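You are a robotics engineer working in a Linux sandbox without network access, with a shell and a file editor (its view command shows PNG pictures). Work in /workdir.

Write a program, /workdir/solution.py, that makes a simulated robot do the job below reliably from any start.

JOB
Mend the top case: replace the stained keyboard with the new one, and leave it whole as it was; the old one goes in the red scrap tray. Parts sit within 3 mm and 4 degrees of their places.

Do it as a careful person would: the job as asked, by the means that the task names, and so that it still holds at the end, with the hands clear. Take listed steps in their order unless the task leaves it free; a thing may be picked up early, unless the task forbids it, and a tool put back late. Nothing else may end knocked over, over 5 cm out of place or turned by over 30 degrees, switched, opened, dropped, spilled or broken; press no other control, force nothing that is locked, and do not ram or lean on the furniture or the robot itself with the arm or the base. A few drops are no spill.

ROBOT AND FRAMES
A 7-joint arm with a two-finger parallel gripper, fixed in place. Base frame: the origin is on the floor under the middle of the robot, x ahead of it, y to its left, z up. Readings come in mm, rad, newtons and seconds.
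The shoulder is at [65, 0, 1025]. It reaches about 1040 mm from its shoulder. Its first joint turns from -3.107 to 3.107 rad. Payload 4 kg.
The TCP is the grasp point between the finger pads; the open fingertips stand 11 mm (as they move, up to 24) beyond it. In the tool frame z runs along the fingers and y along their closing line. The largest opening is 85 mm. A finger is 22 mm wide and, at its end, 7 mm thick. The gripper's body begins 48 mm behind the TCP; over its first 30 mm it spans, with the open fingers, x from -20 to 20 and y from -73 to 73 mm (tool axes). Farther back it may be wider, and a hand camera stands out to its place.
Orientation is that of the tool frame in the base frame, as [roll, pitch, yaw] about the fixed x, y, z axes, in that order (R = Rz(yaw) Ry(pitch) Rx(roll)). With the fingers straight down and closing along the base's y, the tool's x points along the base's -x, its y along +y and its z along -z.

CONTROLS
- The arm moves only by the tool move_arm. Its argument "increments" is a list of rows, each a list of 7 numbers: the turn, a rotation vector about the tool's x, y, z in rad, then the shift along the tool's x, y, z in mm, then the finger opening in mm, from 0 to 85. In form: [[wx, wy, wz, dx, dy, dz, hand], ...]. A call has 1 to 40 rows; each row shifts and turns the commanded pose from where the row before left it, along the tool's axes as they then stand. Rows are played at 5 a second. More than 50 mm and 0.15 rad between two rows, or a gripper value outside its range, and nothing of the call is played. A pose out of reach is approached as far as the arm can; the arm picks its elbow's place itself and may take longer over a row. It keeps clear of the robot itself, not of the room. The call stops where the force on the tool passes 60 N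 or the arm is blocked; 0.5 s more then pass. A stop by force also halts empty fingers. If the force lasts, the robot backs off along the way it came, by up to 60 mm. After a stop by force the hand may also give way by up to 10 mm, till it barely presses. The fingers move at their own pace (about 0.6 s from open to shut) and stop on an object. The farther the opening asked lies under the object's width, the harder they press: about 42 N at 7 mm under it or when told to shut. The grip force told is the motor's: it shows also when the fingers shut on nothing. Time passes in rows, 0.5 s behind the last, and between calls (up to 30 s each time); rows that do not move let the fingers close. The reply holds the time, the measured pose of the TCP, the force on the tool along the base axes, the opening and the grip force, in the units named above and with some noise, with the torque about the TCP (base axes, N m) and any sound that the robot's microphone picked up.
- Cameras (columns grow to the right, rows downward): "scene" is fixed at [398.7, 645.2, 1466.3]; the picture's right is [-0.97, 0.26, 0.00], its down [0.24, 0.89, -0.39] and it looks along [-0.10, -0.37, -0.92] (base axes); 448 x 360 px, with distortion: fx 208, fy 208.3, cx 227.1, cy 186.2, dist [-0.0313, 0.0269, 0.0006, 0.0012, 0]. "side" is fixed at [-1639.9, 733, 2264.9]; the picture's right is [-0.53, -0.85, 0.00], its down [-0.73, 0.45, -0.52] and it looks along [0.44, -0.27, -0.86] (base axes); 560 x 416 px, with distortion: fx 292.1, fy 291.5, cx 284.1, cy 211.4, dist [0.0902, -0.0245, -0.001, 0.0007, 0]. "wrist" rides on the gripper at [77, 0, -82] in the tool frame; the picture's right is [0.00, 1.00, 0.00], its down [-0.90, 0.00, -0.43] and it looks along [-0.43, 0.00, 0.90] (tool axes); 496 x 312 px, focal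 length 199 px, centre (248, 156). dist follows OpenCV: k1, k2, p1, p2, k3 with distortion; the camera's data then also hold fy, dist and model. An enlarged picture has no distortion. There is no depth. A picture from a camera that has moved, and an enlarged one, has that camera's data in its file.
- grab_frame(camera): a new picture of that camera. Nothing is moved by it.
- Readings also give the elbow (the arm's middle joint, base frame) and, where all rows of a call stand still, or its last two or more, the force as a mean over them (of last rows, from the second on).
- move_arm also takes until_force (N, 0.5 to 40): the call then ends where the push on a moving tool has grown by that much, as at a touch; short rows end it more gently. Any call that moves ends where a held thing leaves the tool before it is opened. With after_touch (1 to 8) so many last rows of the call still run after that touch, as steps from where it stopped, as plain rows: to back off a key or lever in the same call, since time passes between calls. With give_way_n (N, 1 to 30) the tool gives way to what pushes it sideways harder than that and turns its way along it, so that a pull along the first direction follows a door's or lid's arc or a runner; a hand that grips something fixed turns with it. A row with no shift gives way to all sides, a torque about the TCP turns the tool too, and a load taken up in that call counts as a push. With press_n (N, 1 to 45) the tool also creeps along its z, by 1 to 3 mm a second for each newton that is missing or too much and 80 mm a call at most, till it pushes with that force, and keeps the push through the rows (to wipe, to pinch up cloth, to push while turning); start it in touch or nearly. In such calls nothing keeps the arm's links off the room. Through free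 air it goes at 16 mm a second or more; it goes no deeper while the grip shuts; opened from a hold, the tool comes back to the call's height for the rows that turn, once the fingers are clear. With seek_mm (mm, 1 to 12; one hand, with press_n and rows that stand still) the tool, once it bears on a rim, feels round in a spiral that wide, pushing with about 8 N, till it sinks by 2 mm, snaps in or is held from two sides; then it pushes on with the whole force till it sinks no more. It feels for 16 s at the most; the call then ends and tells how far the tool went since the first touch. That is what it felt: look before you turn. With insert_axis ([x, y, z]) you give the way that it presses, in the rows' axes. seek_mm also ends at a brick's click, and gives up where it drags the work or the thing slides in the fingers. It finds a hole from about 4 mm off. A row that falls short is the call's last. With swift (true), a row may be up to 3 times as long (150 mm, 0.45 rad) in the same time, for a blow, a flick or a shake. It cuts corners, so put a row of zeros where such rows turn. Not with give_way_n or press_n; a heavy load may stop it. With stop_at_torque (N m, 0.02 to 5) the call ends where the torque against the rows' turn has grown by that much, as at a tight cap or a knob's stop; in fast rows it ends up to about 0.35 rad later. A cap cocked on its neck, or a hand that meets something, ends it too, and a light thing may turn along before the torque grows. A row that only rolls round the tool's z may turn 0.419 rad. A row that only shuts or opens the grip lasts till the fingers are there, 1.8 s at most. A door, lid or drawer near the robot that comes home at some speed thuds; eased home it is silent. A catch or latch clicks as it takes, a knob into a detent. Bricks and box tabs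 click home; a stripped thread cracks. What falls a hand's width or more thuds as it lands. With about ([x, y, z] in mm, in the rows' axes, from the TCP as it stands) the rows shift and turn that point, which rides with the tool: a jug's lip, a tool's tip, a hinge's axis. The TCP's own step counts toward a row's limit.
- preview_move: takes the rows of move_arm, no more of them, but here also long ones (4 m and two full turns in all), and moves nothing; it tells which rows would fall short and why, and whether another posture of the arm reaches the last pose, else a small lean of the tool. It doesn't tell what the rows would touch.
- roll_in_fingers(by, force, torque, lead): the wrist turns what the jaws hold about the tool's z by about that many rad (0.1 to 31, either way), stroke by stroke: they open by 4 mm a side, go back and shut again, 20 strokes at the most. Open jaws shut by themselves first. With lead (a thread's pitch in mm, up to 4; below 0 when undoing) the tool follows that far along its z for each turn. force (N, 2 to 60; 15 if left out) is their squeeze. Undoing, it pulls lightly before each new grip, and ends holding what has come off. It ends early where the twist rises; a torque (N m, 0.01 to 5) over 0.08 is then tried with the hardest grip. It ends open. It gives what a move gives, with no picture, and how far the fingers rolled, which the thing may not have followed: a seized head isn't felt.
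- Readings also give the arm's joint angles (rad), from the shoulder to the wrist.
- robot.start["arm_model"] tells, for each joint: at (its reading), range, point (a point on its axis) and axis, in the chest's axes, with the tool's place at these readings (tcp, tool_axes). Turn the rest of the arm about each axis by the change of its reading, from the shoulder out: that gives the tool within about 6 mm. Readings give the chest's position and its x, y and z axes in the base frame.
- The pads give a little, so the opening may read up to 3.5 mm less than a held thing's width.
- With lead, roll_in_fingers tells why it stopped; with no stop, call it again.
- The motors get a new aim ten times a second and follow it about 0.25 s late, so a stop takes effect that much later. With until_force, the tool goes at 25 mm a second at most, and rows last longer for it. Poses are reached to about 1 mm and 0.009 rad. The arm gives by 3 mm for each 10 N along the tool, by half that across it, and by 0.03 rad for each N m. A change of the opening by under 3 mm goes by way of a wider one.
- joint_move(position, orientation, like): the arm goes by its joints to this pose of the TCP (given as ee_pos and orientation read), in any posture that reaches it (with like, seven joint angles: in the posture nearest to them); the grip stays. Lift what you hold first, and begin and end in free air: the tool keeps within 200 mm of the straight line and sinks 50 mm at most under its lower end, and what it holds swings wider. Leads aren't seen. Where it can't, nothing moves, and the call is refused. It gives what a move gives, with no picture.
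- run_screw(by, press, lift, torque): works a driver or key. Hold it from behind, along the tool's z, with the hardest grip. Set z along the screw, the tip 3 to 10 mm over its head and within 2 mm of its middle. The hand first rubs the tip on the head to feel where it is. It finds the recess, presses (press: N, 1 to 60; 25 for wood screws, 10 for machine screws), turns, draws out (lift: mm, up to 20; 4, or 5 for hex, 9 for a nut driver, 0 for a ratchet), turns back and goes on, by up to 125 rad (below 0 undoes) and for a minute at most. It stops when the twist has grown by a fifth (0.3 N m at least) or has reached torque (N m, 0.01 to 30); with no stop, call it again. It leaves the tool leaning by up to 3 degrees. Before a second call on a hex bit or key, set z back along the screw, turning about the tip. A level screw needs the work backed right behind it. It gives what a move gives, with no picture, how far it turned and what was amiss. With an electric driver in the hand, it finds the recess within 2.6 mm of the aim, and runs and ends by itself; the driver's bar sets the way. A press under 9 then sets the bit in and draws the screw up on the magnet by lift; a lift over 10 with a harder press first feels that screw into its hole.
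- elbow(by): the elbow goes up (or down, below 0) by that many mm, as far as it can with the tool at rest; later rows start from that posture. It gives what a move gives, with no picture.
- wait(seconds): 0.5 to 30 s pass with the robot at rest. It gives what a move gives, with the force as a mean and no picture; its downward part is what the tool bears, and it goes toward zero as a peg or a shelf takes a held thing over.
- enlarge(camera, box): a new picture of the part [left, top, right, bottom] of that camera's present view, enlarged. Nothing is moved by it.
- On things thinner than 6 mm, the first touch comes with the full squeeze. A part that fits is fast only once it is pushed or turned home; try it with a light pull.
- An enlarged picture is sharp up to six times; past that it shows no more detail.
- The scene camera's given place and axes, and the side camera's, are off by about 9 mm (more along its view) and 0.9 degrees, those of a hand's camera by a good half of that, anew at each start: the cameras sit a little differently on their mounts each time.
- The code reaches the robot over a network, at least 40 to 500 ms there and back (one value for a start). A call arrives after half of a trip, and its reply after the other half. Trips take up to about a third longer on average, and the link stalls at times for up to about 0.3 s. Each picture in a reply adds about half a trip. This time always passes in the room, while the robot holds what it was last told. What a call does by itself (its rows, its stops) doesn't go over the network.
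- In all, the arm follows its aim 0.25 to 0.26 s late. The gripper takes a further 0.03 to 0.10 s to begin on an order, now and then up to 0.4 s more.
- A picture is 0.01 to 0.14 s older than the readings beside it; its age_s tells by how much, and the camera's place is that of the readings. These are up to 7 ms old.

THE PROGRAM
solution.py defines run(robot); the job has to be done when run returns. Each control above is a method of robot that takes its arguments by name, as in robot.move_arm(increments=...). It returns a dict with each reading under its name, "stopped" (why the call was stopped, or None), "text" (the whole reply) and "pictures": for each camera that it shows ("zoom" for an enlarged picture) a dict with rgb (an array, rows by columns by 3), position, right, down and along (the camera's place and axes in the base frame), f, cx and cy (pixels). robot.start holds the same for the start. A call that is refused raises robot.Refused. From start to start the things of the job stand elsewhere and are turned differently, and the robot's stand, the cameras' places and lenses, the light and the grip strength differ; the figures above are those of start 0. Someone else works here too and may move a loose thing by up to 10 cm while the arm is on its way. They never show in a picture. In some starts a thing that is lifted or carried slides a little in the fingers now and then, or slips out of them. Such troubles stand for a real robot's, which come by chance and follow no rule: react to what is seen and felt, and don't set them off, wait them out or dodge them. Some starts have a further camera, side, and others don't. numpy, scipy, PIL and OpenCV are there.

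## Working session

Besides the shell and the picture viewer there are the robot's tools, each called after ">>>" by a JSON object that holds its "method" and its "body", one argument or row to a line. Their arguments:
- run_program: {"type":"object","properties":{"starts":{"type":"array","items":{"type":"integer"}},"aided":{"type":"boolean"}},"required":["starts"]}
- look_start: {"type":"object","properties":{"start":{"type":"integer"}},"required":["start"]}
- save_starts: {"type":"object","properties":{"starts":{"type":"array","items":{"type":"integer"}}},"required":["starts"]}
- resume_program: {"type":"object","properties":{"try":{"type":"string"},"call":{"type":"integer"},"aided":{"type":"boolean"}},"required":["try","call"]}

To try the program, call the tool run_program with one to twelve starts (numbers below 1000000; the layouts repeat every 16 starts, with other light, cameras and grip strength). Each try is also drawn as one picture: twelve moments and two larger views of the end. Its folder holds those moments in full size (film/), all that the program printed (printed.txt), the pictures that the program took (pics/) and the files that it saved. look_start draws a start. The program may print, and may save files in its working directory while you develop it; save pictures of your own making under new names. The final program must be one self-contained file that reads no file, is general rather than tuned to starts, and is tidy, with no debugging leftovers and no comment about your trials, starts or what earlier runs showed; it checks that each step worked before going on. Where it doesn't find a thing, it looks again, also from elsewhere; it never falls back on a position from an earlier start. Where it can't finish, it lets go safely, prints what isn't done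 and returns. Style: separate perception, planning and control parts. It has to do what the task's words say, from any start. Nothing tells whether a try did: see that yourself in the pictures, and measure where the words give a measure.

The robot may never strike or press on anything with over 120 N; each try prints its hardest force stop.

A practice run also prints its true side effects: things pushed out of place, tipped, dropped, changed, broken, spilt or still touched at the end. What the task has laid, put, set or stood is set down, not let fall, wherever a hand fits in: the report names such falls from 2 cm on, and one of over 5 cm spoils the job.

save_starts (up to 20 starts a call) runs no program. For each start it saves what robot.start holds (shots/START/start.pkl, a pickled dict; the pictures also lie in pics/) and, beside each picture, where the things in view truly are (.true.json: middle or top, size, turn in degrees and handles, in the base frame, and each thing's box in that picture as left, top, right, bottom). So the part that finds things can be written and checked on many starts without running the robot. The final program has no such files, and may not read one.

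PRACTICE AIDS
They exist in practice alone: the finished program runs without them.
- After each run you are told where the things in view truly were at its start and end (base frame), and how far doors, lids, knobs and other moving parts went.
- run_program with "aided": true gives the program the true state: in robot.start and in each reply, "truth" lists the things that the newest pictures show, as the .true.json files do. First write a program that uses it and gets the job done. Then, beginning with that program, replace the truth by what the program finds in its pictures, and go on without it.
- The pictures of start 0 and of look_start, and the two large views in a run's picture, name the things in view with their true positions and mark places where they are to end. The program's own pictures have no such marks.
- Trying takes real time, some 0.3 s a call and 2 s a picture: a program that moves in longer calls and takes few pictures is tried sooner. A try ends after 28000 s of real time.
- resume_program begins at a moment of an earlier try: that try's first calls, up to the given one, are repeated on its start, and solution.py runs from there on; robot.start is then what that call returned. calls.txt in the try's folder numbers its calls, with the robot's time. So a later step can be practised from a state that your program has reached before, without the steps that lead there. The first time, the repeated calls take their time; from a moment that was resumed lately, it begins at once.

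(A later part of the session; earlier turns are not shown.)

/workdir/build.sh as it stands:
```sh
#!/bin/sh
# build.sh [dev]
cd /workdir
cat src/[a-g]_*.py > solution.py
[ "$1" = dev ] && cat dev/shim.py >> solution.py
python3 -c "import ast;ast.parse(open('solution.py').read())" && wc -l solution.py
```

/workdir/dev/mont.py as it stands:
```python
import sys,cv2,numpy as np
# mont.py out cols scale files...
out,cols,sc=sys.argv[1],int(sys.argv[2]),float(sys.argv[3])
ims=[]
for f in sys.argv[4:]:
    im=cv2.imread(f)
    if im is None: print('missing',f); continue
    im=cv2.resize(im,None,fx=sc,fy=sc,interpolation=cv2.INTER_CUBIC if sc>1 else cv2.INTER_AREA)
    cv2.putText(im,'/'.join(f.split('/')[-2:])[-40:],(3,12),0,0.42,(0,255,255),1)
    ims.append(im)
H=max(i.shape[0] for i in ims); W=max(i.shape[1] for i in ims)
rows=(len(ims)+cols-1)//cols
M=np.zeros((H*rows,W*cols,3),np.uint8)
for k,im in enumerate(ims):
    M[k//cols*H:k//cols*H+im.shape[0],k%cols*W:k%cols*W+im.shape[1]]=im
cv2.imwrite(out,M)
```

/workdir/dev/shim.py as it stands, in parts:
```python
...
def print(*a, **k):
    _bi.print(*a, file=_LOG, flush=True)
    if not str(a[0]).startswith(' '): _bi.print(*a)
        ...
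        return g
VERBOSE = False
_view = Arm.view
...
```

>>> {"method": "run_program", "body": {
  "starts": [2000,2001,2002,2003,2004,2005,2006,2007]
}}

```text
start 2000: the program ran to its end; ended at 610 s after 379 calls; force stops 0; side effects: none; picture: runs/026_start2000/film.png
truly, at the start (base frame, mm): new keyboard middle [211.0, 672.0, 751.0], turned 46.0 degrees; backing plate middle [413.0, 470.0, 764.0], turned -45.0 degrees; steel bracket middle [305.0, 579.0, 765.0], turned -45.0 degrees; retaining cap middle [266.0, 555.0, 767.0], turned -45.0 degrees; retaining cap middle [329.0, 617.0, 767.0], turned -45.0 degrees; retaining cap middle [498.0, 323.0, 766.0], turned -45.0 degrees; retaining cap middle [561.0, 386.0, 766.0], turned -45.0 degrees; stained keyboard middle [413.0, 470.0, 764.0], turned -45.0 degrees; red scrap tray top [652.0, 277.0, 744.0], turned -42.0 degrees; red scrap tray middle [652.0, 277.0, 752.0], turned -42.0 degrees; leaflet middle [596.0, 688.0, 873.0], turned -48.0 degrees
truly, at the end (base frame, mm): new keyboard middle [413.0, 470.0, 764.0], turned -45.0 degrees; backing plate middle [414.0, 471.0, 764.0], turned -45.0 degrees; steel bracket middle [305.0, 579.0, 765.0], turned -45.0 degrees; retaining cap middle [266.0, 555.0, 767.0], turned -45.0 degrees; retaining cap middle [329.0, 617.0, 767.0], turned -45.0 degrees; retaining cap middle [498.0, 323.0, 766.0], turned -45.0 degrees; retaining cap middle [561.0, 386.0, 766.0], turned -45.0 degrees; stained keyboard middle [651.0, 279.0, 755.0], turned -133.0 degrees; red scrap tray top [652.0, 277.0, 744.0], turned -42.0 degrees; leaflet middle [596.0, 688.0, 873.0], turned -48.0 degrees; red scrap tray middle [652.0, 277.0, 752.0],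 turned -42.0 degrees
truly, parts that move: brown mailer right inner wall turns from 90 (shut) to 0 (open) degrees: 0 at the start, 0 to 0 on the way, 0 at the end
The keyboard is replaced.

start 2001: the program ran to its end; ended at 810 s after 419 calls; force stops 0; side effects: none; picture: runs/026_start2001/film.png
truly, at the start (base frame, mm): new keyboard middle [637.0, 397.0, 751.0], turned 173.0 degrees; backing plate middle [525.0, 90.0, 764.0], turned -90.0 degrees; steel bracket middle [525.0, 243.0, 765.0], turned -90.0 degrees; retaining cap middle [481.0, 254.0, 767.0], turned -90.0 degrees; retaining cap middle [569.0, 254.0, 767.0], turned -90.0 degrees; retaining cap middle [481.0, -74.0, 766.0], turned -90.0 degrees; retaining cap middle [569.0, -74.0, 766.0], turned -90.0 degrees; stained keyboard middle [525.0, 90.0, 764.0], turned -90.0 degrees; red scrap tray top [465.0, -233.0, 744.0], turned -92.0 degrees; address label middle [555.0, 610.0, 815.0], turned -90.0 degrees
truly, at the end (base frame, mm): new keyboard middle [525.0, 91.0, 764.0], turned -90.0 degrees; backing plate middle [525.0, 90.0, 764.0], turned -90.0 degrees; steel bracket middle [525.0, 243.0, 765.0], turned -90.0 degrees; retaining cap middle [481.0, 254.0, 767.0], turned -90.0 degrees; retaining cap middle [569.0, 254.0, 767.0], turned -90.0 degrees; retaining cap middle [481.0, -74.0, 766.0], turned -90.0 degrees; retaining cap middle [569.0, -74.0, 766.0], turned -90.0 degrees; stained keyboard middle [465.0, -233.0, 755.0], turned 178.0 degrees; red scrap tray top [465.0, -233.0, 744.0], turned -92.0 degrees; leaflet middle [768.0, 44.0, 873.0], turned -88.0 degrees; red scrap tray middle [465.0, -233.0, 752.0], turned -92.0 degrees
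truly, parts that move: brown mailer right inner wall turns from 90 (shut) to 0 (open) degrees: 0 at the start, 0 to 0 on the way, 0 at the end; brown mailer right lid wing turns from 90 (shut) to 0 (open) degrees: 0 at the start, 0 to 0 on the way, 0 at the end; brown mailer right back ear turns from 90 (shut) to 0 (open) degrees: 0 at the start, 0 to 0 on the way, 0 at the end; brown mailer right outer wall turns from 90 (shut) to 0 (open) degrees: 0 at the start, 0 to 0 on the way, 0 at the end; brown mailer right front ear turns from 90 (shut) to 0 (open) degrees: -0 at the start, -0 to -0 on the way, -0 at the end
The bracket has slipped out of the fingers.
The keyboard is replaced.

start 2002: the program ran to its end; ended at 603 s after 396 calls; force stops 0; side effects: none; picture: runs/026_start2002/film.png
truly, at the start (base frame, mm): new keyboard middle [192.0, 685.0, 751.0], turned -113.0 degrees; backing plate middle [449.0, 506.0, 764.0], turned -45.0 degrees; steel bracket middle [341.0, 614.0, 765.0], turned -45.0 degrees; retaining cap middle [302.0, 591.0, 767.0], turned -45.0 degrees; retaining cap middle [364.0, 653.0, 767.0], turned -45.0 degrees; retaining cap middle [534.0, 359.0, 766.0], turned -45.0 degrees; retaining cap middle [596.0, 421.0, 766.0], turned -45.0 degrees; stained keyboard middle [449.0, 506.0, 764.0], turned -45.0 degrees; red scrap tray top [624.0, 252.0, 744.0], turned -55.0 degrees; red scrap tray middle [624.0, 252.0, 752.0], turned -55.0 degrees
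truly, at the end (base frame, mm): new keyboard middle [449.0, 506.0, 764.0], turned -45.0 degrees; backing plate middle [449.0, 505.0, 764.0], turned -45.0 degrees; steel bracket middle [341.0, 614.0, 765.0], turned -45.0 degrees; retaining cap middle [302.0, 591.0, 767.0], turned -45.0 degrees; retaining cap middle [364.0, 653.0, 767.0], turned -45.0 degrees; retaining cap middle [534.0, 359.0, 766.0], turned -45.0 degrees; retaining cap middle [596.0, 421.0, 766.0], turned -45.0 degrees; stained keyboard middle [624.0, 253.0, 755.0], turned -146.0 degrees; red scrap tray top [624.0, 252.0, 744.0], turned -55.0 degrees; leaflet middle [662.0, 699.0, 873.0], turned -49.0 degrees; red scrap tray middle [624.0, 252.0, 752.0], turned -55.0 degrees
truly, parts that move: brown mailer right inner wall turns from 90 (shut) to 0 (open) degrees: 0 at the start, 0 to 0 on the way, 0 at the end; brown mailer right wall top turns from 90 (shut) to 0 (open) degrees: 0 at the start, 0 to 0 on the way, 0 at the end; brown mailer right outer wall turns from 90 (shut) to 0 (open) degrees: 0 at the start, 0 to 0 on the way, 0 at the end; brown mailer right back ear turns from 90 (shut) to 0 (open) degrees: 0 at the start, 0 to 0 on the way, 0 at the end; brown mailer right front ear turns from 90 (shut) to 0 (open) degrees: -0 at the start, -0 to -0 on the way, -0 at the end; brown mailer right lid wing turns from 90 (shut) to 0 (open) degrees: 0 at the start, 0 to 0 on the way, 0 at the end
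The keyboard is replaced.

start 2003: the program ran to its end; ended at 656 s after 401 calls; force stops 0; side effects: none; picture: runs/026_start2003/film.png
truly, at the start (base frame, mm): new keyboard middle [581.0, 305.0, 751.0], turned -9.0 degrees; backing plate middle [525.0, -10.0, 764.0], turned -90.0 degrees; steel bracket middle [525.0, 143.0, 765.0], turned -90.0 degrees; retaining cap middle [481.0, 154.0, 767.0], turned -90.0 degrees; retaining cap middle [569.0, 154.0, 767.0], turned -90.0 degrees; retaining cap middle [481.0, -174.0, 766.0], turned -90.0 degrees; retaining cap middle [569.0, -174.0, 766.0], turned -90.0 degrees; stained keyboard middle [525.0, -10.0, 764.0], turned -90.0 degrees; red scrap tray top [457.0, -316.0, 744.0], turned -94.0 degrees; address label middle [555.0, 510.0, 815.0], turned -90.0 degrees; label feeder middle [581.0, 510.0, 777.0], turned -90.0 degrees
truly, at the end (base frame, mm): new keyboard middle [526.0, -10.0, 764.0], turned -90.0 degrees; backing plate middle [525.0, -9.0, 764.0], turned -90.0 degrees; steel bracket middle [525.0, 144.0, 765.0], turned -90.0 degrees; retaining cap middle [481.0, 154.0, 767.0], turned -90.0 degrees; retaining cap middle [569.0, 154.0, 767.0], turned -90.0 degrees; retaining cap middle [481.0, -174.0, 766.0], turned -90.0 degrees; retaining cap middle [569.0, -174.0, 766.0], turned -90.0 degrees; stained keyboard middle [458.0, -315.0, 755.0], turned 176.0 degrees; red scrap tray top [457.0, -316.0, 744.0], turned -94.0 degrees; leaflet middle [793.0, -56.0, 873.0], turned -101.0 degrees; red scrap tray middle [457.0, -316.0, 752.0], turned -94.0 degrees
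truly, parts that move: brown mailer right inner wall turns from 90 (shut) to 0 (open) degrees: 0 at the start, 0 to 0 on the way, 0 at the end; brown mailer right outer wall turns from 90 (shut) to 0 (open) degrees: 0 at the start, 0 to 0 on the way, 0 at the end; brown mailer right back ear turns from 90 (shut) to 0 (open) degrees: 0 at the start, 0 to 0 on the way, 0 at the end
The keyboard is replaced.

start 2004: the program ran to its end; ended at 652 s after 397 calls; force stops 0; side effects: none; picture: runs/026_start2004/film.png
truly, at the start (base frame, mm): new keyboard middle [171.0, 660.0, 751.0], turned -118.0 degrees; backing plate middle [413.0, 470.0, 764.0], turned -45.0 degrees; steel bracket middle [305.0, 579.0, 765.0], turned -45.0 degrees; retaining cap middle [266.0, 555.0, 767.0], turned -45.0 degrees; retaining cap middle [329.0, 617.0, 767.0], turned -45.0 degrees; stained keyboard middle [413.0, 470.0, 764.0], turned -45.0 degrees; red scrap tray top [607.0, 207.0, 744.0], turned -50.0 degrees
truly, at the end (base frame, mm): new keyboard middle [413.0, 471.0, 764.0], turned -45.0 degrees; backing plate middle [414.0, 471.0, 764.0], turned -45.0 degrees; steel bracket middle [306.0, 578.0, 765.0], turned -45.0 degrees; retaining cap middle [266.0, 555.0, 767.0], turned -45.0 degrees; retaining cap middle [329.0, 617.0, 767.0], turned -68.0 degrees; retaining cap middle [498.0, 323.0, 766.0], turned -45.0 degrees; retaining cap middle [561.0, 386.0, 766.0], turned -45.0 degrees; stained keyboard middle [608.0, 207.0, 755.0], turned -140.0 degrees; red scrap tray top [607.0, 207.0, 744.0], turned -50.0 degrees; leaflet middle [627.0, 636.0, 873.0], turned -41.0 degrees; red scrap tray middle [607.0, 207.0, 752.0], turned -50.0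 degrees
truly, parts that move: brown mailer right inner wall turns from 90 (shut) to 0 (open) degrees: 0 at the start, 0 to 0 on the way, 0 at the end; brown mailer right wall top turns from 90 (shut) to 0 (open) degrees: 0 at the start, 0 to 0 on the way, 0 at the end; brown mailer right outer wall turns from 90 (shut) to 0 (open) degrees: 0 at the start, 0 to 0 on the way, 0 at the end; brown mailer right back ear turns from 90 (shut) to 0 (open) degrees: 0 at the start, 0 to 0 on the way, 0 at the end; brown mailer right lid wing turns from 90 (shut) to 0 (open) degrees: 0 at the start, 0 to 0 on the way, 0 at the end
The keyboard is replaced.

start 2005: the program ran to its end; ended at 659 s after 417 calls; force stops 0; side effects: none; picture: runs/026_start2005/film.png
truly, at the start (base frame, mm): new keyboard middle [534.0, 359.0, 751.0], turned 180.0 degrees; backing plate middle [525.0, 40.0, 764.0], turned -90.0 degrees; steel bracket middle [525.0, 193.0, 765.0], turned -90.0 degrees; retaining cap middle [481.0, 204.0, 767.0], turned -90.0 degrees; retaining cap middle [569.0, 204.0, 767.0], turned -90.0 degrees; retaining cap middle [481.0, -124.0, 766.0], turned -90.0 degrees; retaining cap middle [569.0, -124.0, 766.0], turned -90.0 degrees; stained keyboard middle [525.0, 40.0, 764.0], turned -90.0 degrees; red scrap tray top [465.0, -303.0, 744.0], turned -85.0 degrees; red scrap tray middle [465.0, -303.0, 752.0], turned -85.0 degrees
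truly, at the end (base frame, mm): new keyboard middle [524.0, 40.0, 764.0], turned -90.0 degrees; backing plate middle [525.0, 40.0, 764.0], turned -90.0 degrees; steel bracket middle [525.0, 193.0, 765.0], turned -90.0 degrees; retaining cap middle [481.0, 204.0, 767.0], turned -90.0 degrees; retaining cap middle [569.0, 204.0, 767.0], turned -90.0 degrees; retaining cap middle [481.0, -124.0, 766.0], turned -90.0 degrees; retaining cap middle [569.0, -124.0, 766.0], turned -91.0 degrees; stained keyboard middle [473.0, -293.0, 755.0], turned -173.0 degrees; red scrap tray top [465.0, -303.0, 744.0], turned -85.0 degrees; leaflet middle [793.0, -58.0, 873.0], turned -80.0 degrees; red scrap tray middle [465.0, -303.0, 752.0], turned -85.0 degrees
truly, parts that move: brown mailer right inner wall turns from 90 (shut) to 0 (open) degrees: 0 at the start, 0 to 0 on the way, 0 at the end; brown mailer right back ear turns from 90 (shut) to 0 (open) degrees: 0 at the start, 0 to 0 on the way, 0 at the end; brown mailer right outer wall turns from 90 (shut) to 0 (open) degrees: 0 at the start, 0 to 0 on the way, 0 at the end; brown mailer right lid wing turns from 90 (shut) to 0 (open) degrees: 0 at the start, 0 to 0 on the way, 0 at the end; brown mailer right front ear turns from 90 (shut) to 0 (open) degrees: -0 at the start, -0 to -0 on the way, -0 at the end
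The keyboard is replaced.

start 2006: the program ran to its end; ended at 872 s after 433 calls; force stops 0; side effects: none; picture: runs/026_start2006/film.png
truly, at the start (base frame, mm): new keyboard middle [196.0, 669.0, 751.0], turned 59.0 degrees; backing plate middle [484.0, 470.0, 764.0], turned -45.0 degrees; steel bracket middle [376.0, 579.0, 765.0], turned -45.0 degrees; retaining cap middle [337.0, 555.0, 767.0], turned -45.0 degrees; retaining cap middle [399.0, 617.0, 767.0], turned -45.0 degrees; retaining cap middle [569.0, 323.0, 766.0], turned -45.0 degrees; retaining cap middle [631.0, 386.0, 766.0], turned -45.0 degrees; stained keyboard middle [484.0, 470.0, 764.0], turned -45.0 degrees; red scrap tray top [690.0, 200.0, 744.0], turned -44.0 degrees; red scrap tray middle [690.0, 200.0, 752.0], turned -44.0 degrees
truly, at the end (base frame, mm): new keyboard middle [485.0, 470.0, 764.0], turned -45.0 degrees; backing plate middle [485.0, 470.0, 764.0], turned -45.0 degrees; steel bracket middle [376.0, 579.0, 765.0], turned -44.0 degrees; retaining cap middle [337.0, 555.0, 767.0], turned -48.0 degrees; retaining cap middle [399.0, 617.0, 767.0], turned -43.0 degrees; retaining cap middle [569.0, 323.0, 766.0], turned -45.0 degrees; retaining cap middle [631.0, 386.0, 766.0], turned -64.0 degrees; stained keyboard middle [691.0, 202.0, 755.0], turned -134.0 degrees; red scrap tray top [690.0, 200.0, 744.0], turned -44.0 degrees; leaflet middle [746.0, 585.0, 873.0], turned -50.0 degrees; red scrap tray middle [690.0, 200.0, 752.0], turned -44.0 degrees
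truly, parts that move: brown mailer right inner wall turns from 90 (shut) to 0 (open) degrees: 0 at the start, 0 to 0 on the way, 0 at the end; brown mailer right wall top turns from 90 (shut) to 0 (open) degrees: 0 at the start, 0 to 0 on the way, 0 at the end; brown mailer right outer wall turns from 90 (shut) to 0 (open) degrees: 0 at the start, 0 to 0 on the way, 0 at the end; brown mailer right back ear turns from 90 (shut) to 0 (open) degrees: 0 at the start, 0 to 0 on the way, 0 at the end
The bracket has slipped out of the fingers.
The keyboard is replaced.

start 2007: the program ran to its end; ended at 676 s after 389 calls; force stops 0; side effects: none; picture: runs/026_start2007/film.png
truly, at the start (base frame, mm): new keyboard middle [300.0, 683.0, 751.0], turned 42.0 degrees; backing plate middle [484.0, 400.0, 764.0], turned -45.0 degrees; steel bracket middle [376.0, 508.0, 765.0], turned -45.0 degrees; retaining cap middle [337.0, 485.0, 767.0], turned -45.0 degrees; retaining cap middle [399.0, 547.0, 767.0], turned -45.0 degrees; stained keyboard middle [484.0, 400.0, 764.0], turned -45.0 degrees; red scrap tray top [698.0, 115.0, 744.0], turned -54.0 degrees
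truly, at the end (base frame, mm): new keyboard middle [485.0, 400.0, 764.0], turned -45.0 degrees; backing plate middle [485.0, 400.0, 764.0], turned -45.0 degrees; steel bracket middle [376.0, 507.0, 765.0], turned -45.0 degrees; retaining cap middle [337.0, 485.0, 767.0], turned -45.0 degrees; retaining cap middle [399.0, 547.0, 767.0], turned -45.0 degrees; retaining cap middle [569.0, 253.0, 766.0], turned -45.0 degrees; retaining cap middle [631.0, 315.0, 766.0], turned -45.0 degrees; stained keyboard middle [698.0, 116.0, 755.0], turned -144.0 degrees; red scrap tray top [698.0, 115.0, 744.0], turned -54.0 degrees; leaflet middle [711.0, 582.0, 873.0], turned -50.0 degrees; red scrap tray middle [698.0, 115.0, 752.0], turned -54.0 degrees
truly, parts that move: brown mailer right inner wall turns from 90 (shut) to 0 (open) degrees: 0 at the start, 0 to 0 on the way, 0 at the end; brown mailer right outer wall turns from 90 (shut) to 0 (open) degrees: 0 at the start, 0 to 0 on the way, 0 at the end; brown mailer right back ear turns from 90 (shut) to 0 (open) degrees: 0 at the start, 0 to 0 on the way, 0 at the end
The keyboard is replaced.
```

View /workdir/runs/026_start2005/film.png

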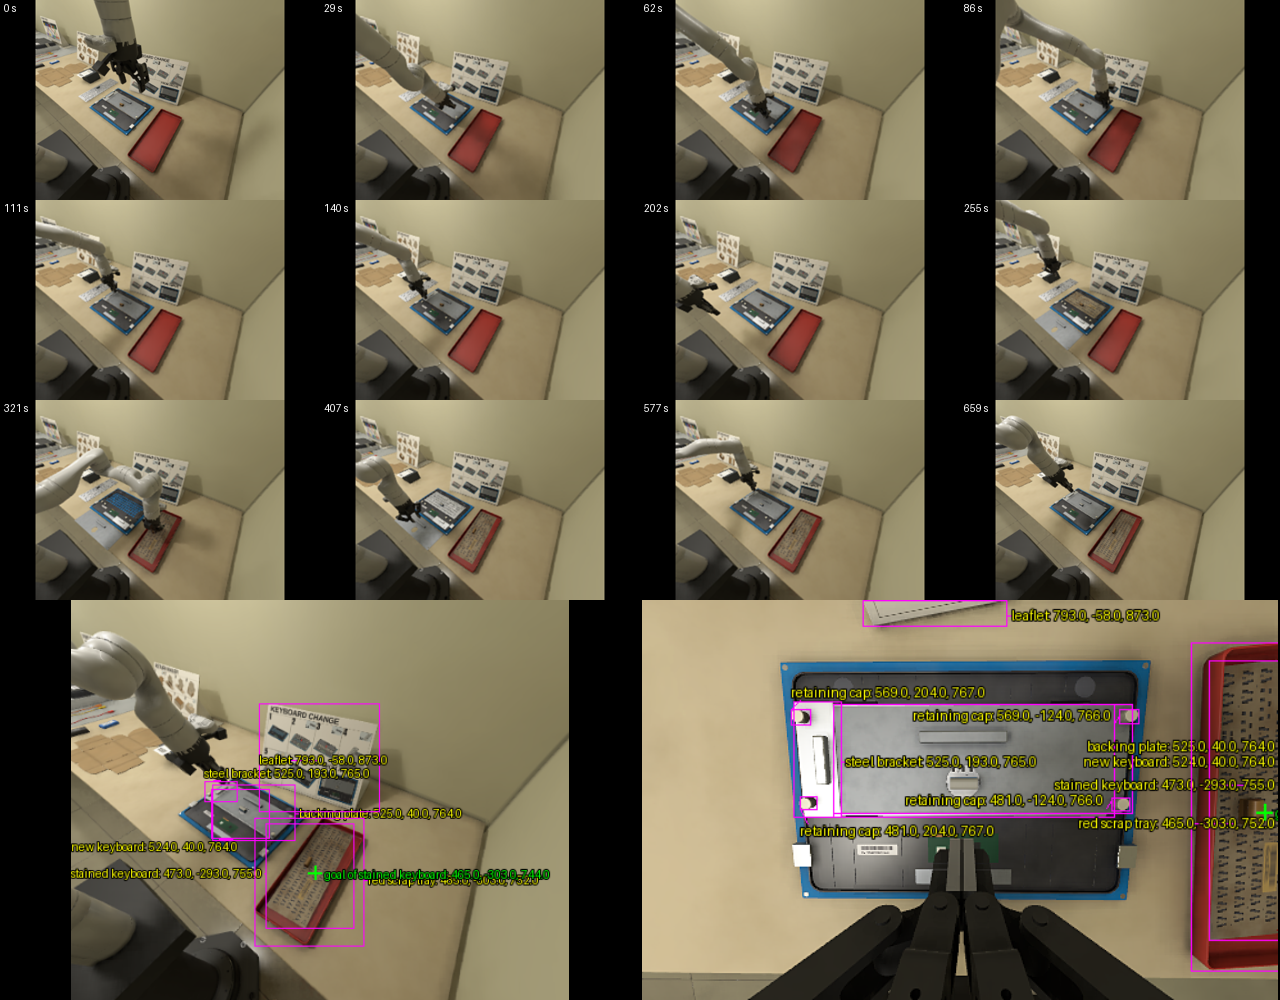

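View /workdir/runs/026_start2001/film.png

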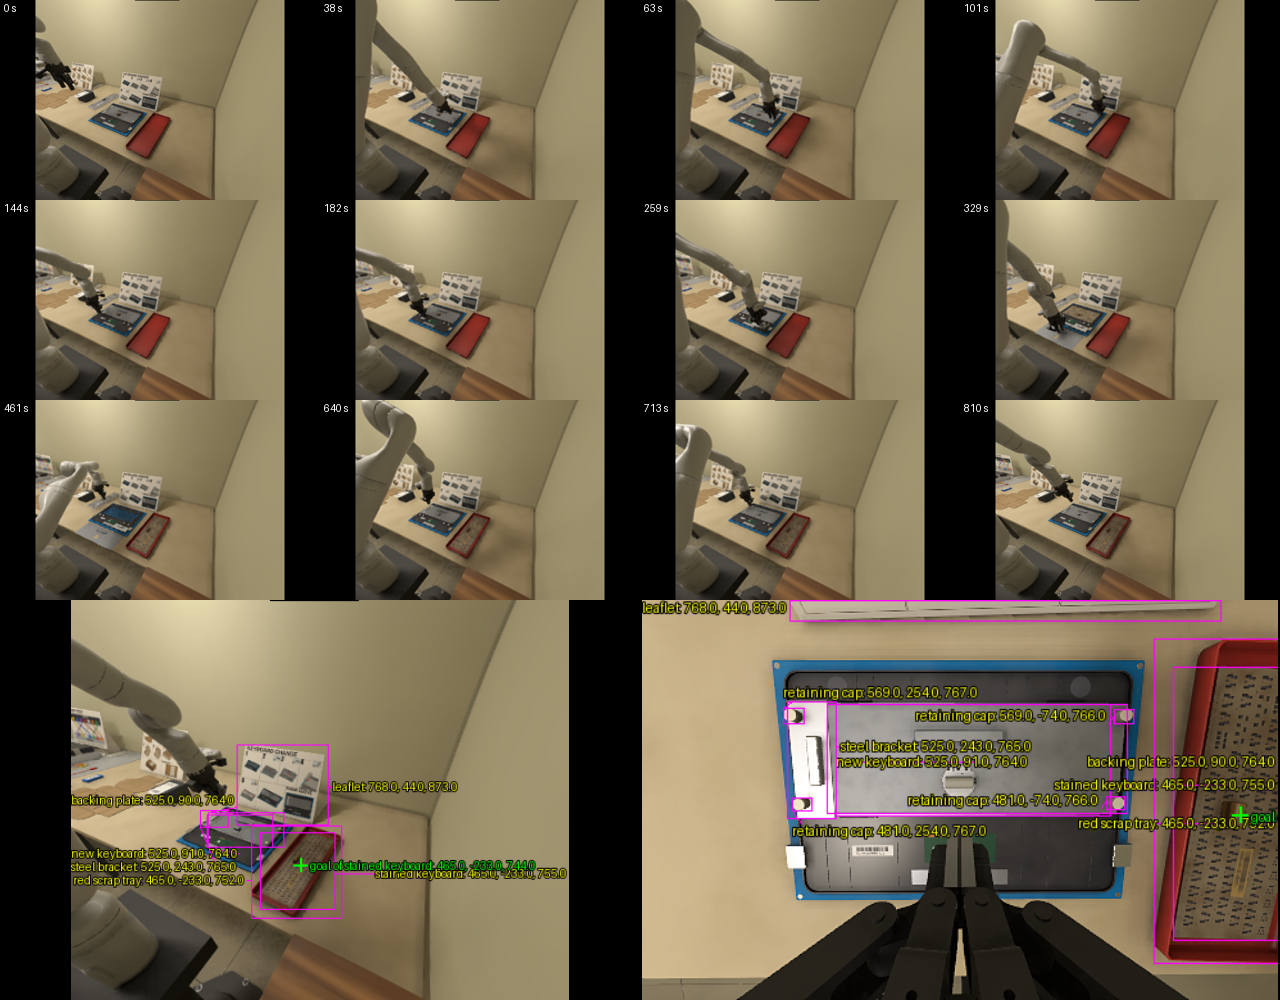

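```bash
cd /workdir && cp solution.py dev/final_v1.py && ls runs/026_start2005/pics | grep png | tr '\n' ' '
```

```text
000_scene.png 000_side.png 000_wrist.png 004_wrist.png 006_wrist.png 007_zoom.png 008_zoom.png 011_wrist.png 012_zoom.png 013_zoom.png 016_wrist.png 017_zoom.png 019_wrist.png 020_zoom.png 021_zoom.png 022_zoom.png 023_zoom.png 026_wrist.png 027_zoom.png 030_wrist.png 031_zoom.png 032_zoom.png 042_zoom.png 060_zoom.png 062_wrist.png 065_zoom.png 084_zoom.png 087_wrist.png 089_zoom.png 113_zoom.png 115_wrist.png 118_zoom.png 137_zoom.png 140_wrist.png 153_wrist.png 156_wrist.png 158_wrist.png 167_wrist.png 170_wrist.png 182_wrist.png 184_wrist.png 187_wrist.png 202_wrist.png 204_wrist.png 207_wrist.png 209_wrist.png 212_wrist.png 214_wrist.png 226_wrist.png 228_wrist.png 230_wrist.png 233_wrist.png 237_wrist.png 255_wrist.png 257_wrist.png 259_wrist.png 262_wrist.png 265_wrist.png 277_wrist.png 279_wrist.png 281_wrist.png 283_wrist.png 285_wrist.png 287_wrist.png 299_wrist.png 301_wrist.png 303_wrist.png 307_wrist.png 319_wrist.png 321_wrist.png 324_wrist.png 338_wrist.png 340_wrist.png 343_wrist.png 355_wrist.png 357_wrist.png 359_wrist.png 372_wrist.png 374_wrist.png 377_zoom.png 396_zoom.png 415_zoom.png 434_zoom.png 452_zoom.png 455_zoom.png 457_zoom.png 459_zoom.png 461_wrist.png 463_wrist.png 465_wrist.png 
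```

```bash
cd /workdir/runs/026_start2005/pics && python3 /workdir/dev/mont.py /tmp/m.png 3 1 214_wrist.png 226_wrist.png 228_wrist.png 230_wrist.png 233_wrist.png 237_wrist.png 255_wrist.png 257_wrist.png 461_wrist.png
```

```text
(no output)
```

View /tmp/m.png

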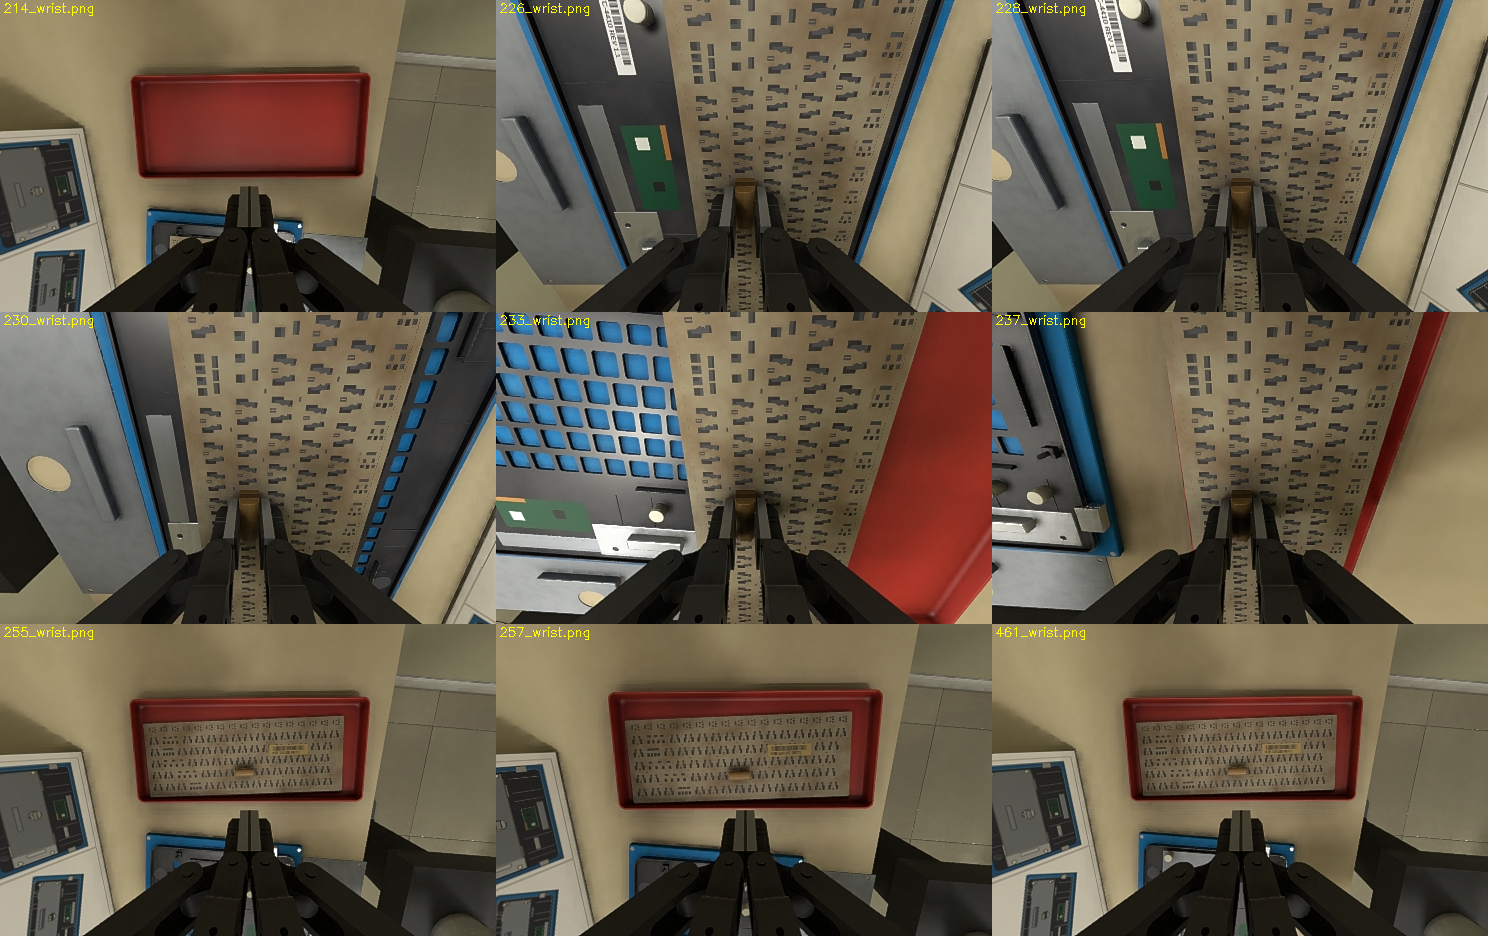

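```bash
cd /workdir && ./build.sh dev && sed -i 's/^VERBOSE = False/VERBOSE = True/' solution.py && sed -n 205,235p runs/026_start2005/calls.txt | tr '\n' ';'
```

```text
1656 solution.py
205 310.2 s move_arm;206 311.0 s move_arm;207 311.9 s move_arm;208 314.4 s move_arm;209 315.3 s move_arm;210 316.1 s move_arm;211 316.9 s move_arm;212 317.8 s move_arm;213 318.6 s move_arm;214 321.2 s move_arm;215 322.4 s move_arm;216 323.6 s move_arm;217 324.8 s move_arm;218 330.0 s move_arm;219 330.1 s grab_frame;220 331.6 s move_arm;221 331.8 s grab_frame;222 337.9 s move_arm;223 338.0 s grab_frame;224 342.6 s move_arm;225 342.7 s grab_frame;226 348.2 s move_arm;227 349.3 s move_arm;228 349.4 s grab_frame;229 350.8 s move_arm;230 352.4 s move_arm;231 354.6 s move_arm;232 356.0 s move_arm;233 357.0 s move_arm;234 358.0 s move_arm;235 359.1 s move_arm;
```

>>> {"method": "run_program", "body": {
  "starts": [2005,2003],
  "aided": true
}}

```text
start 2005: the program ran to its end; ended at 617 s after 404 calls; force stops 0; side effects: none; picture: runs/027_start2005/film.png
truly, at the start (base frame, mm): new keyboard middle [534.0, 359.0, 751.0], turned 180.0 degrees; backing plate middle [525.0, 40.0, 764.0], turned -90.0 degrees; steel bracket middle [525.0, 193.0, 765.0], turned -90.0 degrees; retaining cap middle [481.0, 204.0, 767.0], turned -90.0 degrees; retaining cap middle [569.0, 204.0, 767.0], turned -90.0 degrees; retaining cap middle [481.0, -124.0, 766.0], turned -90.0 degrees; retaining cap middle [569.0, -124.0, 766.0], turned -90.0 degrees; stained keyboard middle [525.0, 40.0, 764.0], turned -90.0 degrees; red scrap tray top [465.0, -303.0, 744.0], turned -85.0 degrees; red scrap tray middle [465.0, -303.0, 752.0], turned -85.0 degrees
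truly, at the end (base frame, mm): new keyboard middle [524.0, 41.0, 764.0], turned -90.0 degrees; backing plate middle [525.0, 40.0, 764.0], turned -90.0 degrees; steel bracket middle [524.0, 193.0, 765.0], turned -90.0 degrees; retaining cap middle [481.0, 204.0, 767.0], turned -90.0 degrees; retaining cap middle [569.0, 204.0, 767.0], turned -90.0 degrees; retaining cap middle [481.0, -124.0, 766.0], turned -90.0 degrees; retaining cap middle [569.0, -124.0, 766.0], turned -90.0 degrees; stained keyboard middle [464.0, -302.0, 755.0], turned -175.0 degrees; red scrap tray top [465.0, -303.0, 744.0], turned -85.0 degrees; leaflet middle [793.0, -58.0, 873.0], turned -80.0 degrees; red scrap tray middle [465.0, -303.0, 752.0], turned -85.0 degrees
truly, parts that move: brown mailer right inner wall turns from 90 (shut) to 0 (open) degrees: 0 at the start, 0 to 0 on the way, 0 at the end; brown mailer right back ear turns from 90 (shut) to 0 (open) degrees: 0 at the start, 0 to 0 on the way, 0 at the end; brown mailer right outer wall turns from 90 (shut) to 0 (open) degrees: 0 at the start, 0 to 0 on the way, 0 at the end; brown mailer right lid wing turns from 90 (shut) to 0 (open) degrees: 0 at the start, 0 to 0 on the way, 0 at the end; brown mailer right front ear turns from 90 (shut) to 0 (open) degrees: -0 at the start, -0 to -0 on the way, -0 at the end
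The keyboard is replaced.
END clock 616.6 calls 404 views 87 cpu 21 max q [1.1  1.02 1.5  2.5  0.82 1.2  2.  ] min elbow 1242.6

start 2003: the program ran to its end; ended at 657 s after 402 calls; force stops 0; side effects: none; picture: runs/027_start2003/film.png
truly, at the start (base frame, mm): new keyboard middle [581.0, 305.0, 751.0], turned -9.0 degrees; backing plate middle [525.0, -10.0, 764.0], turned -90.0 degrees; steel bracket middle [525.0, 143.0, 765.0], turned -90.0 degrees; retaining cap middle [481.0, 154.0, 767.0], turned -90.0 degrees; retaining cap middle [569.0, 154.0, 767.0], turned -90.0 degrees; retaining cap middle [481.0, -174.0, 766.0], turned -90.0 degrees; retaining cap middle [569.0, -174.0, 766.0], turned -90.0 degrees; stained keyboard middle [525.0, -10.0, 764.0], turned -90.0 degrees; red scrap tray top [457.0, -316.0, 744.0], turned -94.0 degrees; address label middle [555.0, 510.0, 815.0], turned -90.0 degrees; label feeder middle [581.0, 510.0, 777.0], turned -90.0 degrees
truly, at the end (base frame, mm): new keyboard middle [526.0, -9.0, 764.0], turned -90.0 degrees; backing plate middle [526.0, -10.0, 764.0], turned -90.0 degrees; steel bracket middle [525.0, 143.0, 765.0], turned -90.0 degrees; retaining cap middle [481.0, 154.0, 767.0], turned -90.0 degrees; retaining cap middle [569.0, 154.0, 767.0], turned -90.0 degrees; retaining cap middle [481.0, -174.0, 766.0], turned -90.0 degrees; retaining cap middle [569.0, -174.0, 766.0], turned -90.0 degrees; stained keyboard middle [458.0, -316.0, 755.0], turned 176.0 degrees; red scrap tray top [457.0, -316.0, 744.0], turned -94.0 degrees; leaflet middle [793.0, -56.0, 873.0], turned -101.0 degrees; red scrap tray middle [457.0, -316.0, 752.0], turned -94.0 degrees
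truly, parts that move: brown mailer right inner wall turns from 90 (shut) to 0 (open) degrees: 0 at the start, 0 to 0 on the way, 0 at the end; brown mailer right outer wall turns from 90 (shut) to 0 (open) degrees: 0 at the start, 0 to 0 on the way, 0 at the end; brown mailer right back ear turns from 90 (shut) to 0 (open) degrees: 0 at the start, 0 to 0 on the way, 0 at the end
The keyboard is replaced.
END clock 656.6 calls 402 views 87 cpu 55 max q [1.   0.98 1.47 2.5  1.05 1.15 2.08] min elbow 1253.6
```

```bash
cd /workdir && grep -n "gauge stained" -B4 -A3 runs/027_start2005/log.txt | cut -c1-190 | tail -32; sed -n 190,206p runs/026_start2005/calls.txt | tr '\n' ';'
cat src/[a-f]_*.py > solution.py; cat >> solution.py <<'E'

def run(robot):
    np.set_printoptions(suppress=True, precision=2, linewidth=170)
    s = robot.start
    print(s['text'][:900])
    print(s.get('arm_model', {}).get('range'))
    w = 0.0
    for row in ([0,0,0,0,5,0],[0,0,0,0,-5,0],[0,0,0,0,-5,0],[0,0,0,0,5,0],[0,0,0,5,0,0],[0,0,0,-5,0,0],[0,0,0,-5,0,0]):
        p = robot.preview_move(increments=[row+[w]])
        r = robot.move_arm(increments=[row+[w], [0]*6+[w]])
        print(row, r['ee_pos'], r['orientation'], r['joint angles'], r['stopped'], '|', p['text'][:200])
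E
```

```text
172-      #180 t278 {} tip [ -0.11 -22.3    9.5 ] F [0.01, 0.17, 0.32] w 11.9 q [-0.4  0.8 -0.7  1.8  0.8  0.8  0.8]  
173-      #181 t279 {'until_force': 15} tip [ -0.21 -22.45  22.1 ] F [0.9, -0.8, -0.6] w 11.9 q [-0.4  0.8 -0.8  1.8  0.7  0.8  0.8]  
174-      #182 t281 {'until_force': 15} tip [  0.09 -22.65  39.2 ] F [-0.1, -0.3, -1.2] w 11.9 q [-0.4  0.8 -0.8  1.8  0.7  0.8  0.8]  
175-  v45 pick stained keyboard True [-0.   0.   8.1] y0.00 rp[0. 0.]
176:  v46 gauge stained keyboard None sup 1.00 handle [-0.3   0.64 25.46] x [-1000.    -0.     2.] y [  -0. 1000.   -1.] | true-est xy [-0.9  0.8] yaw 0.3 tilt 0 z [782.0, 804.0]
177-      #184 t282 {} tip [ -1.61 -22.9   37.6 ] F [0.2, -0.3, -1.0] w 11.9 q [-0.4  0.8 -0.8  1.8  0.7  0.8  0.8]  
178:  v47 gauge stained keyboard None sup 1.00 handle [-0.3   0.63 25.42] x [-1000.    -0.     3.] y [  -0. 1000.   -1.] | true-est xy [-0.6  0.1] yaw 0.3 tilt 0 z [781.0, 803.0]
179-      #186 t284 {} tip [  0.22 -67.67  36.6 ] F [0.2, -0.6, -1.4] w 11.9 q [-0.4  0.7 -0.8  2.   0.7  0.8  0.8]  
180:  v48 gauge stained keyboard None sup 1.00 handle [-0.29  0.61 25.39] x [-1000.    -0.     4.] y [  -0. 1000.   -1.] | true-est xy [-0.8  0.6] yaw -0.2 tilt 0 z [779.0, 803.0]
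181-      #188 t290 {} tip [178.01 -48.11  38.7 ] F [0.0, 0.3, -0.7] w 11.9 q [-0.6  0.7 -0.4  1.8  0.4  0.7  0.1]  
182:  v49 gauge stained keyboard None sup 1.00 handle [-0.32  0.61 25.37] x [-1000.    -1.     4.] y [  -1. 1000.   -1.] | true-est xy [0.2 0.8] yaw 0.2 tilt 0 z [781.0, 804.0]
183-      #190 t294 {} tip [318.99 -60.31  38.1 ] F [-0.6, -0.2, -1.2] w 11.9 q [-0.9  0.8 -0.4  1.7  0.4  0.8  0.4]  
184:  v50 gauge stained keyboard None sup 1.00 handle [-0.33  0.6  25.35] x [-1000.    -1.     4.] y [  -1. 1000.   -1.] | true-est xy [0.8 0.7] yaw 0.2 tilt 0 z [781.0, 804.0]
185-      #192 t295 {} tip [319.45 -61.2   38.7 ] F [0.3, 0.2, -0.8] w 11.9 q [-0.9  0.8 -0.4  1.7  0.4  0.8  0.4]  
186-      #193 t297 {'until_force': 4} tip [320.25 -61.5   12.7 ] F [0.2, 0.1, -1.3] w 11.9 q [-0.9  0.8 -0.4  1.7  0.4  0.8  0.3]  
187-      #194 t300 {'until_force': 4} tip [319.77 -61.65   0.3 ] F [0.8, -0.2, 1.7] w 11.9 q [-0.9  0.8 -0.4  1.7  0.4  0.7  0.3] stopped in row 8: the force on the tool changed by as much 
190 291.9 s move_arm;191 293.7 s move_arm;192 293.8 s grab_frame;193 295.1 s move_arm;194 295.2 s grab_frame;195 296.9 s move_arm;196 297.1 s grab_frame;197 303.0 s move_arm;198 303.1 s grab_frame;199 305.6 s move_arm;200 306.5 s move_arm;201 307.3 s move_arm;202 307.4 s grab_frame;203 308.5 s move_arm;204 309.4 s move_arm;205 310.2 s move_arm;206 311.0 s move_arm;
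```

>>> {"method": "resume_program", "body": {
  "try": "026_start2005",
  "call": 206
}}

```text
start 2005: the program ran to its end; ended at 319 s after 14 calls; force stops 0; side effects: swap old is still touched; picture: runs/028_start2005/film.png
truly, at the start (base frame, mm): new keyboard middle [534.0, 359.0, 751.0], turned 180.0 degrees; backing plate middle [525.0, 40.0, 764.0], turned -90.0 degrees; steel bracket middle [525.0, 193.0, 765.0], turned -90.0 degrees; retaining cap middle [481.0, 204.0, 767.0], turned -90.0 degrees; retaining cap middle [569.0, 204.0, 767.0], turned -90.0 degrees; retaining cap middle [481.0, -124.0, 766.0], turned -90.0 degrees; retaining cap middle [569.0, -124.0, 766.0], turned -90.0 degrees; stained keyboard middle [525.0, 40.0, 764.0], turned -90.0 degrees; red scrap tray top [465.0, -303.0, 744.0], turned -85.0 degrees; red scrap tray middle [465.0, -303.0, 752.0], turned -85.0 degrees
truly, at the end (base frame, mm): new keyboard middle [534.0, 359.0, 751.0], turned 180.0 degrees; backing plate middle [301.0, 41.0, 746.0], turned -90.0 degrees; steel bracket middle [402.0, -62.0, 759.0], turned 0.0 degrees; retaining cap middle [444.0, -68.0, 758.0], turned -90.0 degrees; retaining cap middle [443.0, -106.0, 758.0], turned -91.0 degrees; stained keyboard middle [467.0, -289.0, 794.0], turned -173.0 degrees; red scrap tray top [465.0, -303.0, 744.0], turned -85.0 degrees; red scrap tray middle [465.0, -303.0, 752.0], turned -85.0 degrees; leaflet middle [793.0, -58.0, 873.0], turned -80.0 degrees
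clock: 311.0
ee_pos: [468.3, -270.1, 812.8]
orientation: [3.142, 0.005, 0.108]
wrist_force: [0.7, -0.4, -1.3]
wrist_torque: [0.02, -0.03, 0.02]
width: 11.8
finger_force: 25.9
joint angles: [-3.061, -1.339, -1.511, 1.642, -1.33, 1.611, 1.681]
elbow: [469.0, 43.6, 1118.2]
out of reach, approached as far as the arm can: row 1 (row 1: joint 1 at its end (1 is at the shoulder); short by 6.0 mm and 0.017 rad)
joints allow a turn about the tool's z of: [4.712, -1.396]
chest position: [0.2, 0.0, 1024.9]
chest axes: [[1.0, 0.0, 0.0], [0.0, 1.0, 0.0], [0.0, 0.0, 1.0]]
[[-3.05433, 3.05433], [-2.19911, 2.19911], [-3.05433, 3.05433], [0.03491, 2.53073], [-3.05433, 3.05433], [-2.04204, 2.04204], [-3.05433, 3.05433]]
[0, 0, 0, 0, 5, 0] [469.3, -271.1, 812.5] [3.135, 0.0, 0.115] [-3.06, -1.339, -1.511, 1.646, -1.335, 1.604, 1.691] None | would fall short: row 1 (row 1: joint 1 at its end (1 is at the shoulder); short by 5.0 mm and 0.0 rad; another posture of the arm reaches the last pose)
[0, 0, 0, 0, -5, 0] [468.9, -266.9, 813.2] [3.135, 0.0, 0.115] [-3.049, -1.337, -1.51, 1.655, -1.332, 1.604, 1.689] None | every row is in reach
[0, 0, 0, 0, -5, 0] [468.9, -261.6, 813.1] [3.135, 0.0, 0.117] [-3.035, -1.335, -1.508, 1.665, -1.33, 1.602, 1.688] None | every row is in reach
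[0, 0, 0, 0, 5, 0] [468.4, -266.8, 812.9] [3.135, 0.0, 0.117] [-3.049, -1.335, -1.511, 1.656, -1.332, 1.602, 1.691] None | every row is in reach
[0, 0, 0, 5, 0, 0] [473.3, -265.4, 812.9] [3.135, 0.0, 0.117] [-3.046, -1.335, -1.513, 1.644, -1.332, 1.602, 1.676] None | every row is in reach
[0, 0, 0, -5, 0, 0] [468.6, -266.6, 813.5] [3.135, 0.0, 0.115] [-3.047, -1.333, -1.513, 1.656, -1.328, 1.6, 1.689] None | every row is in reach
[0, 0, 0, -5, 0, 0] [463.2, -266.9, 813.3] [3.135, 0.0, 0.117] [-3.047, -1.33, -1.513, 1.672, -1.326, 1.597, 1.707] None | every row is in reach
```

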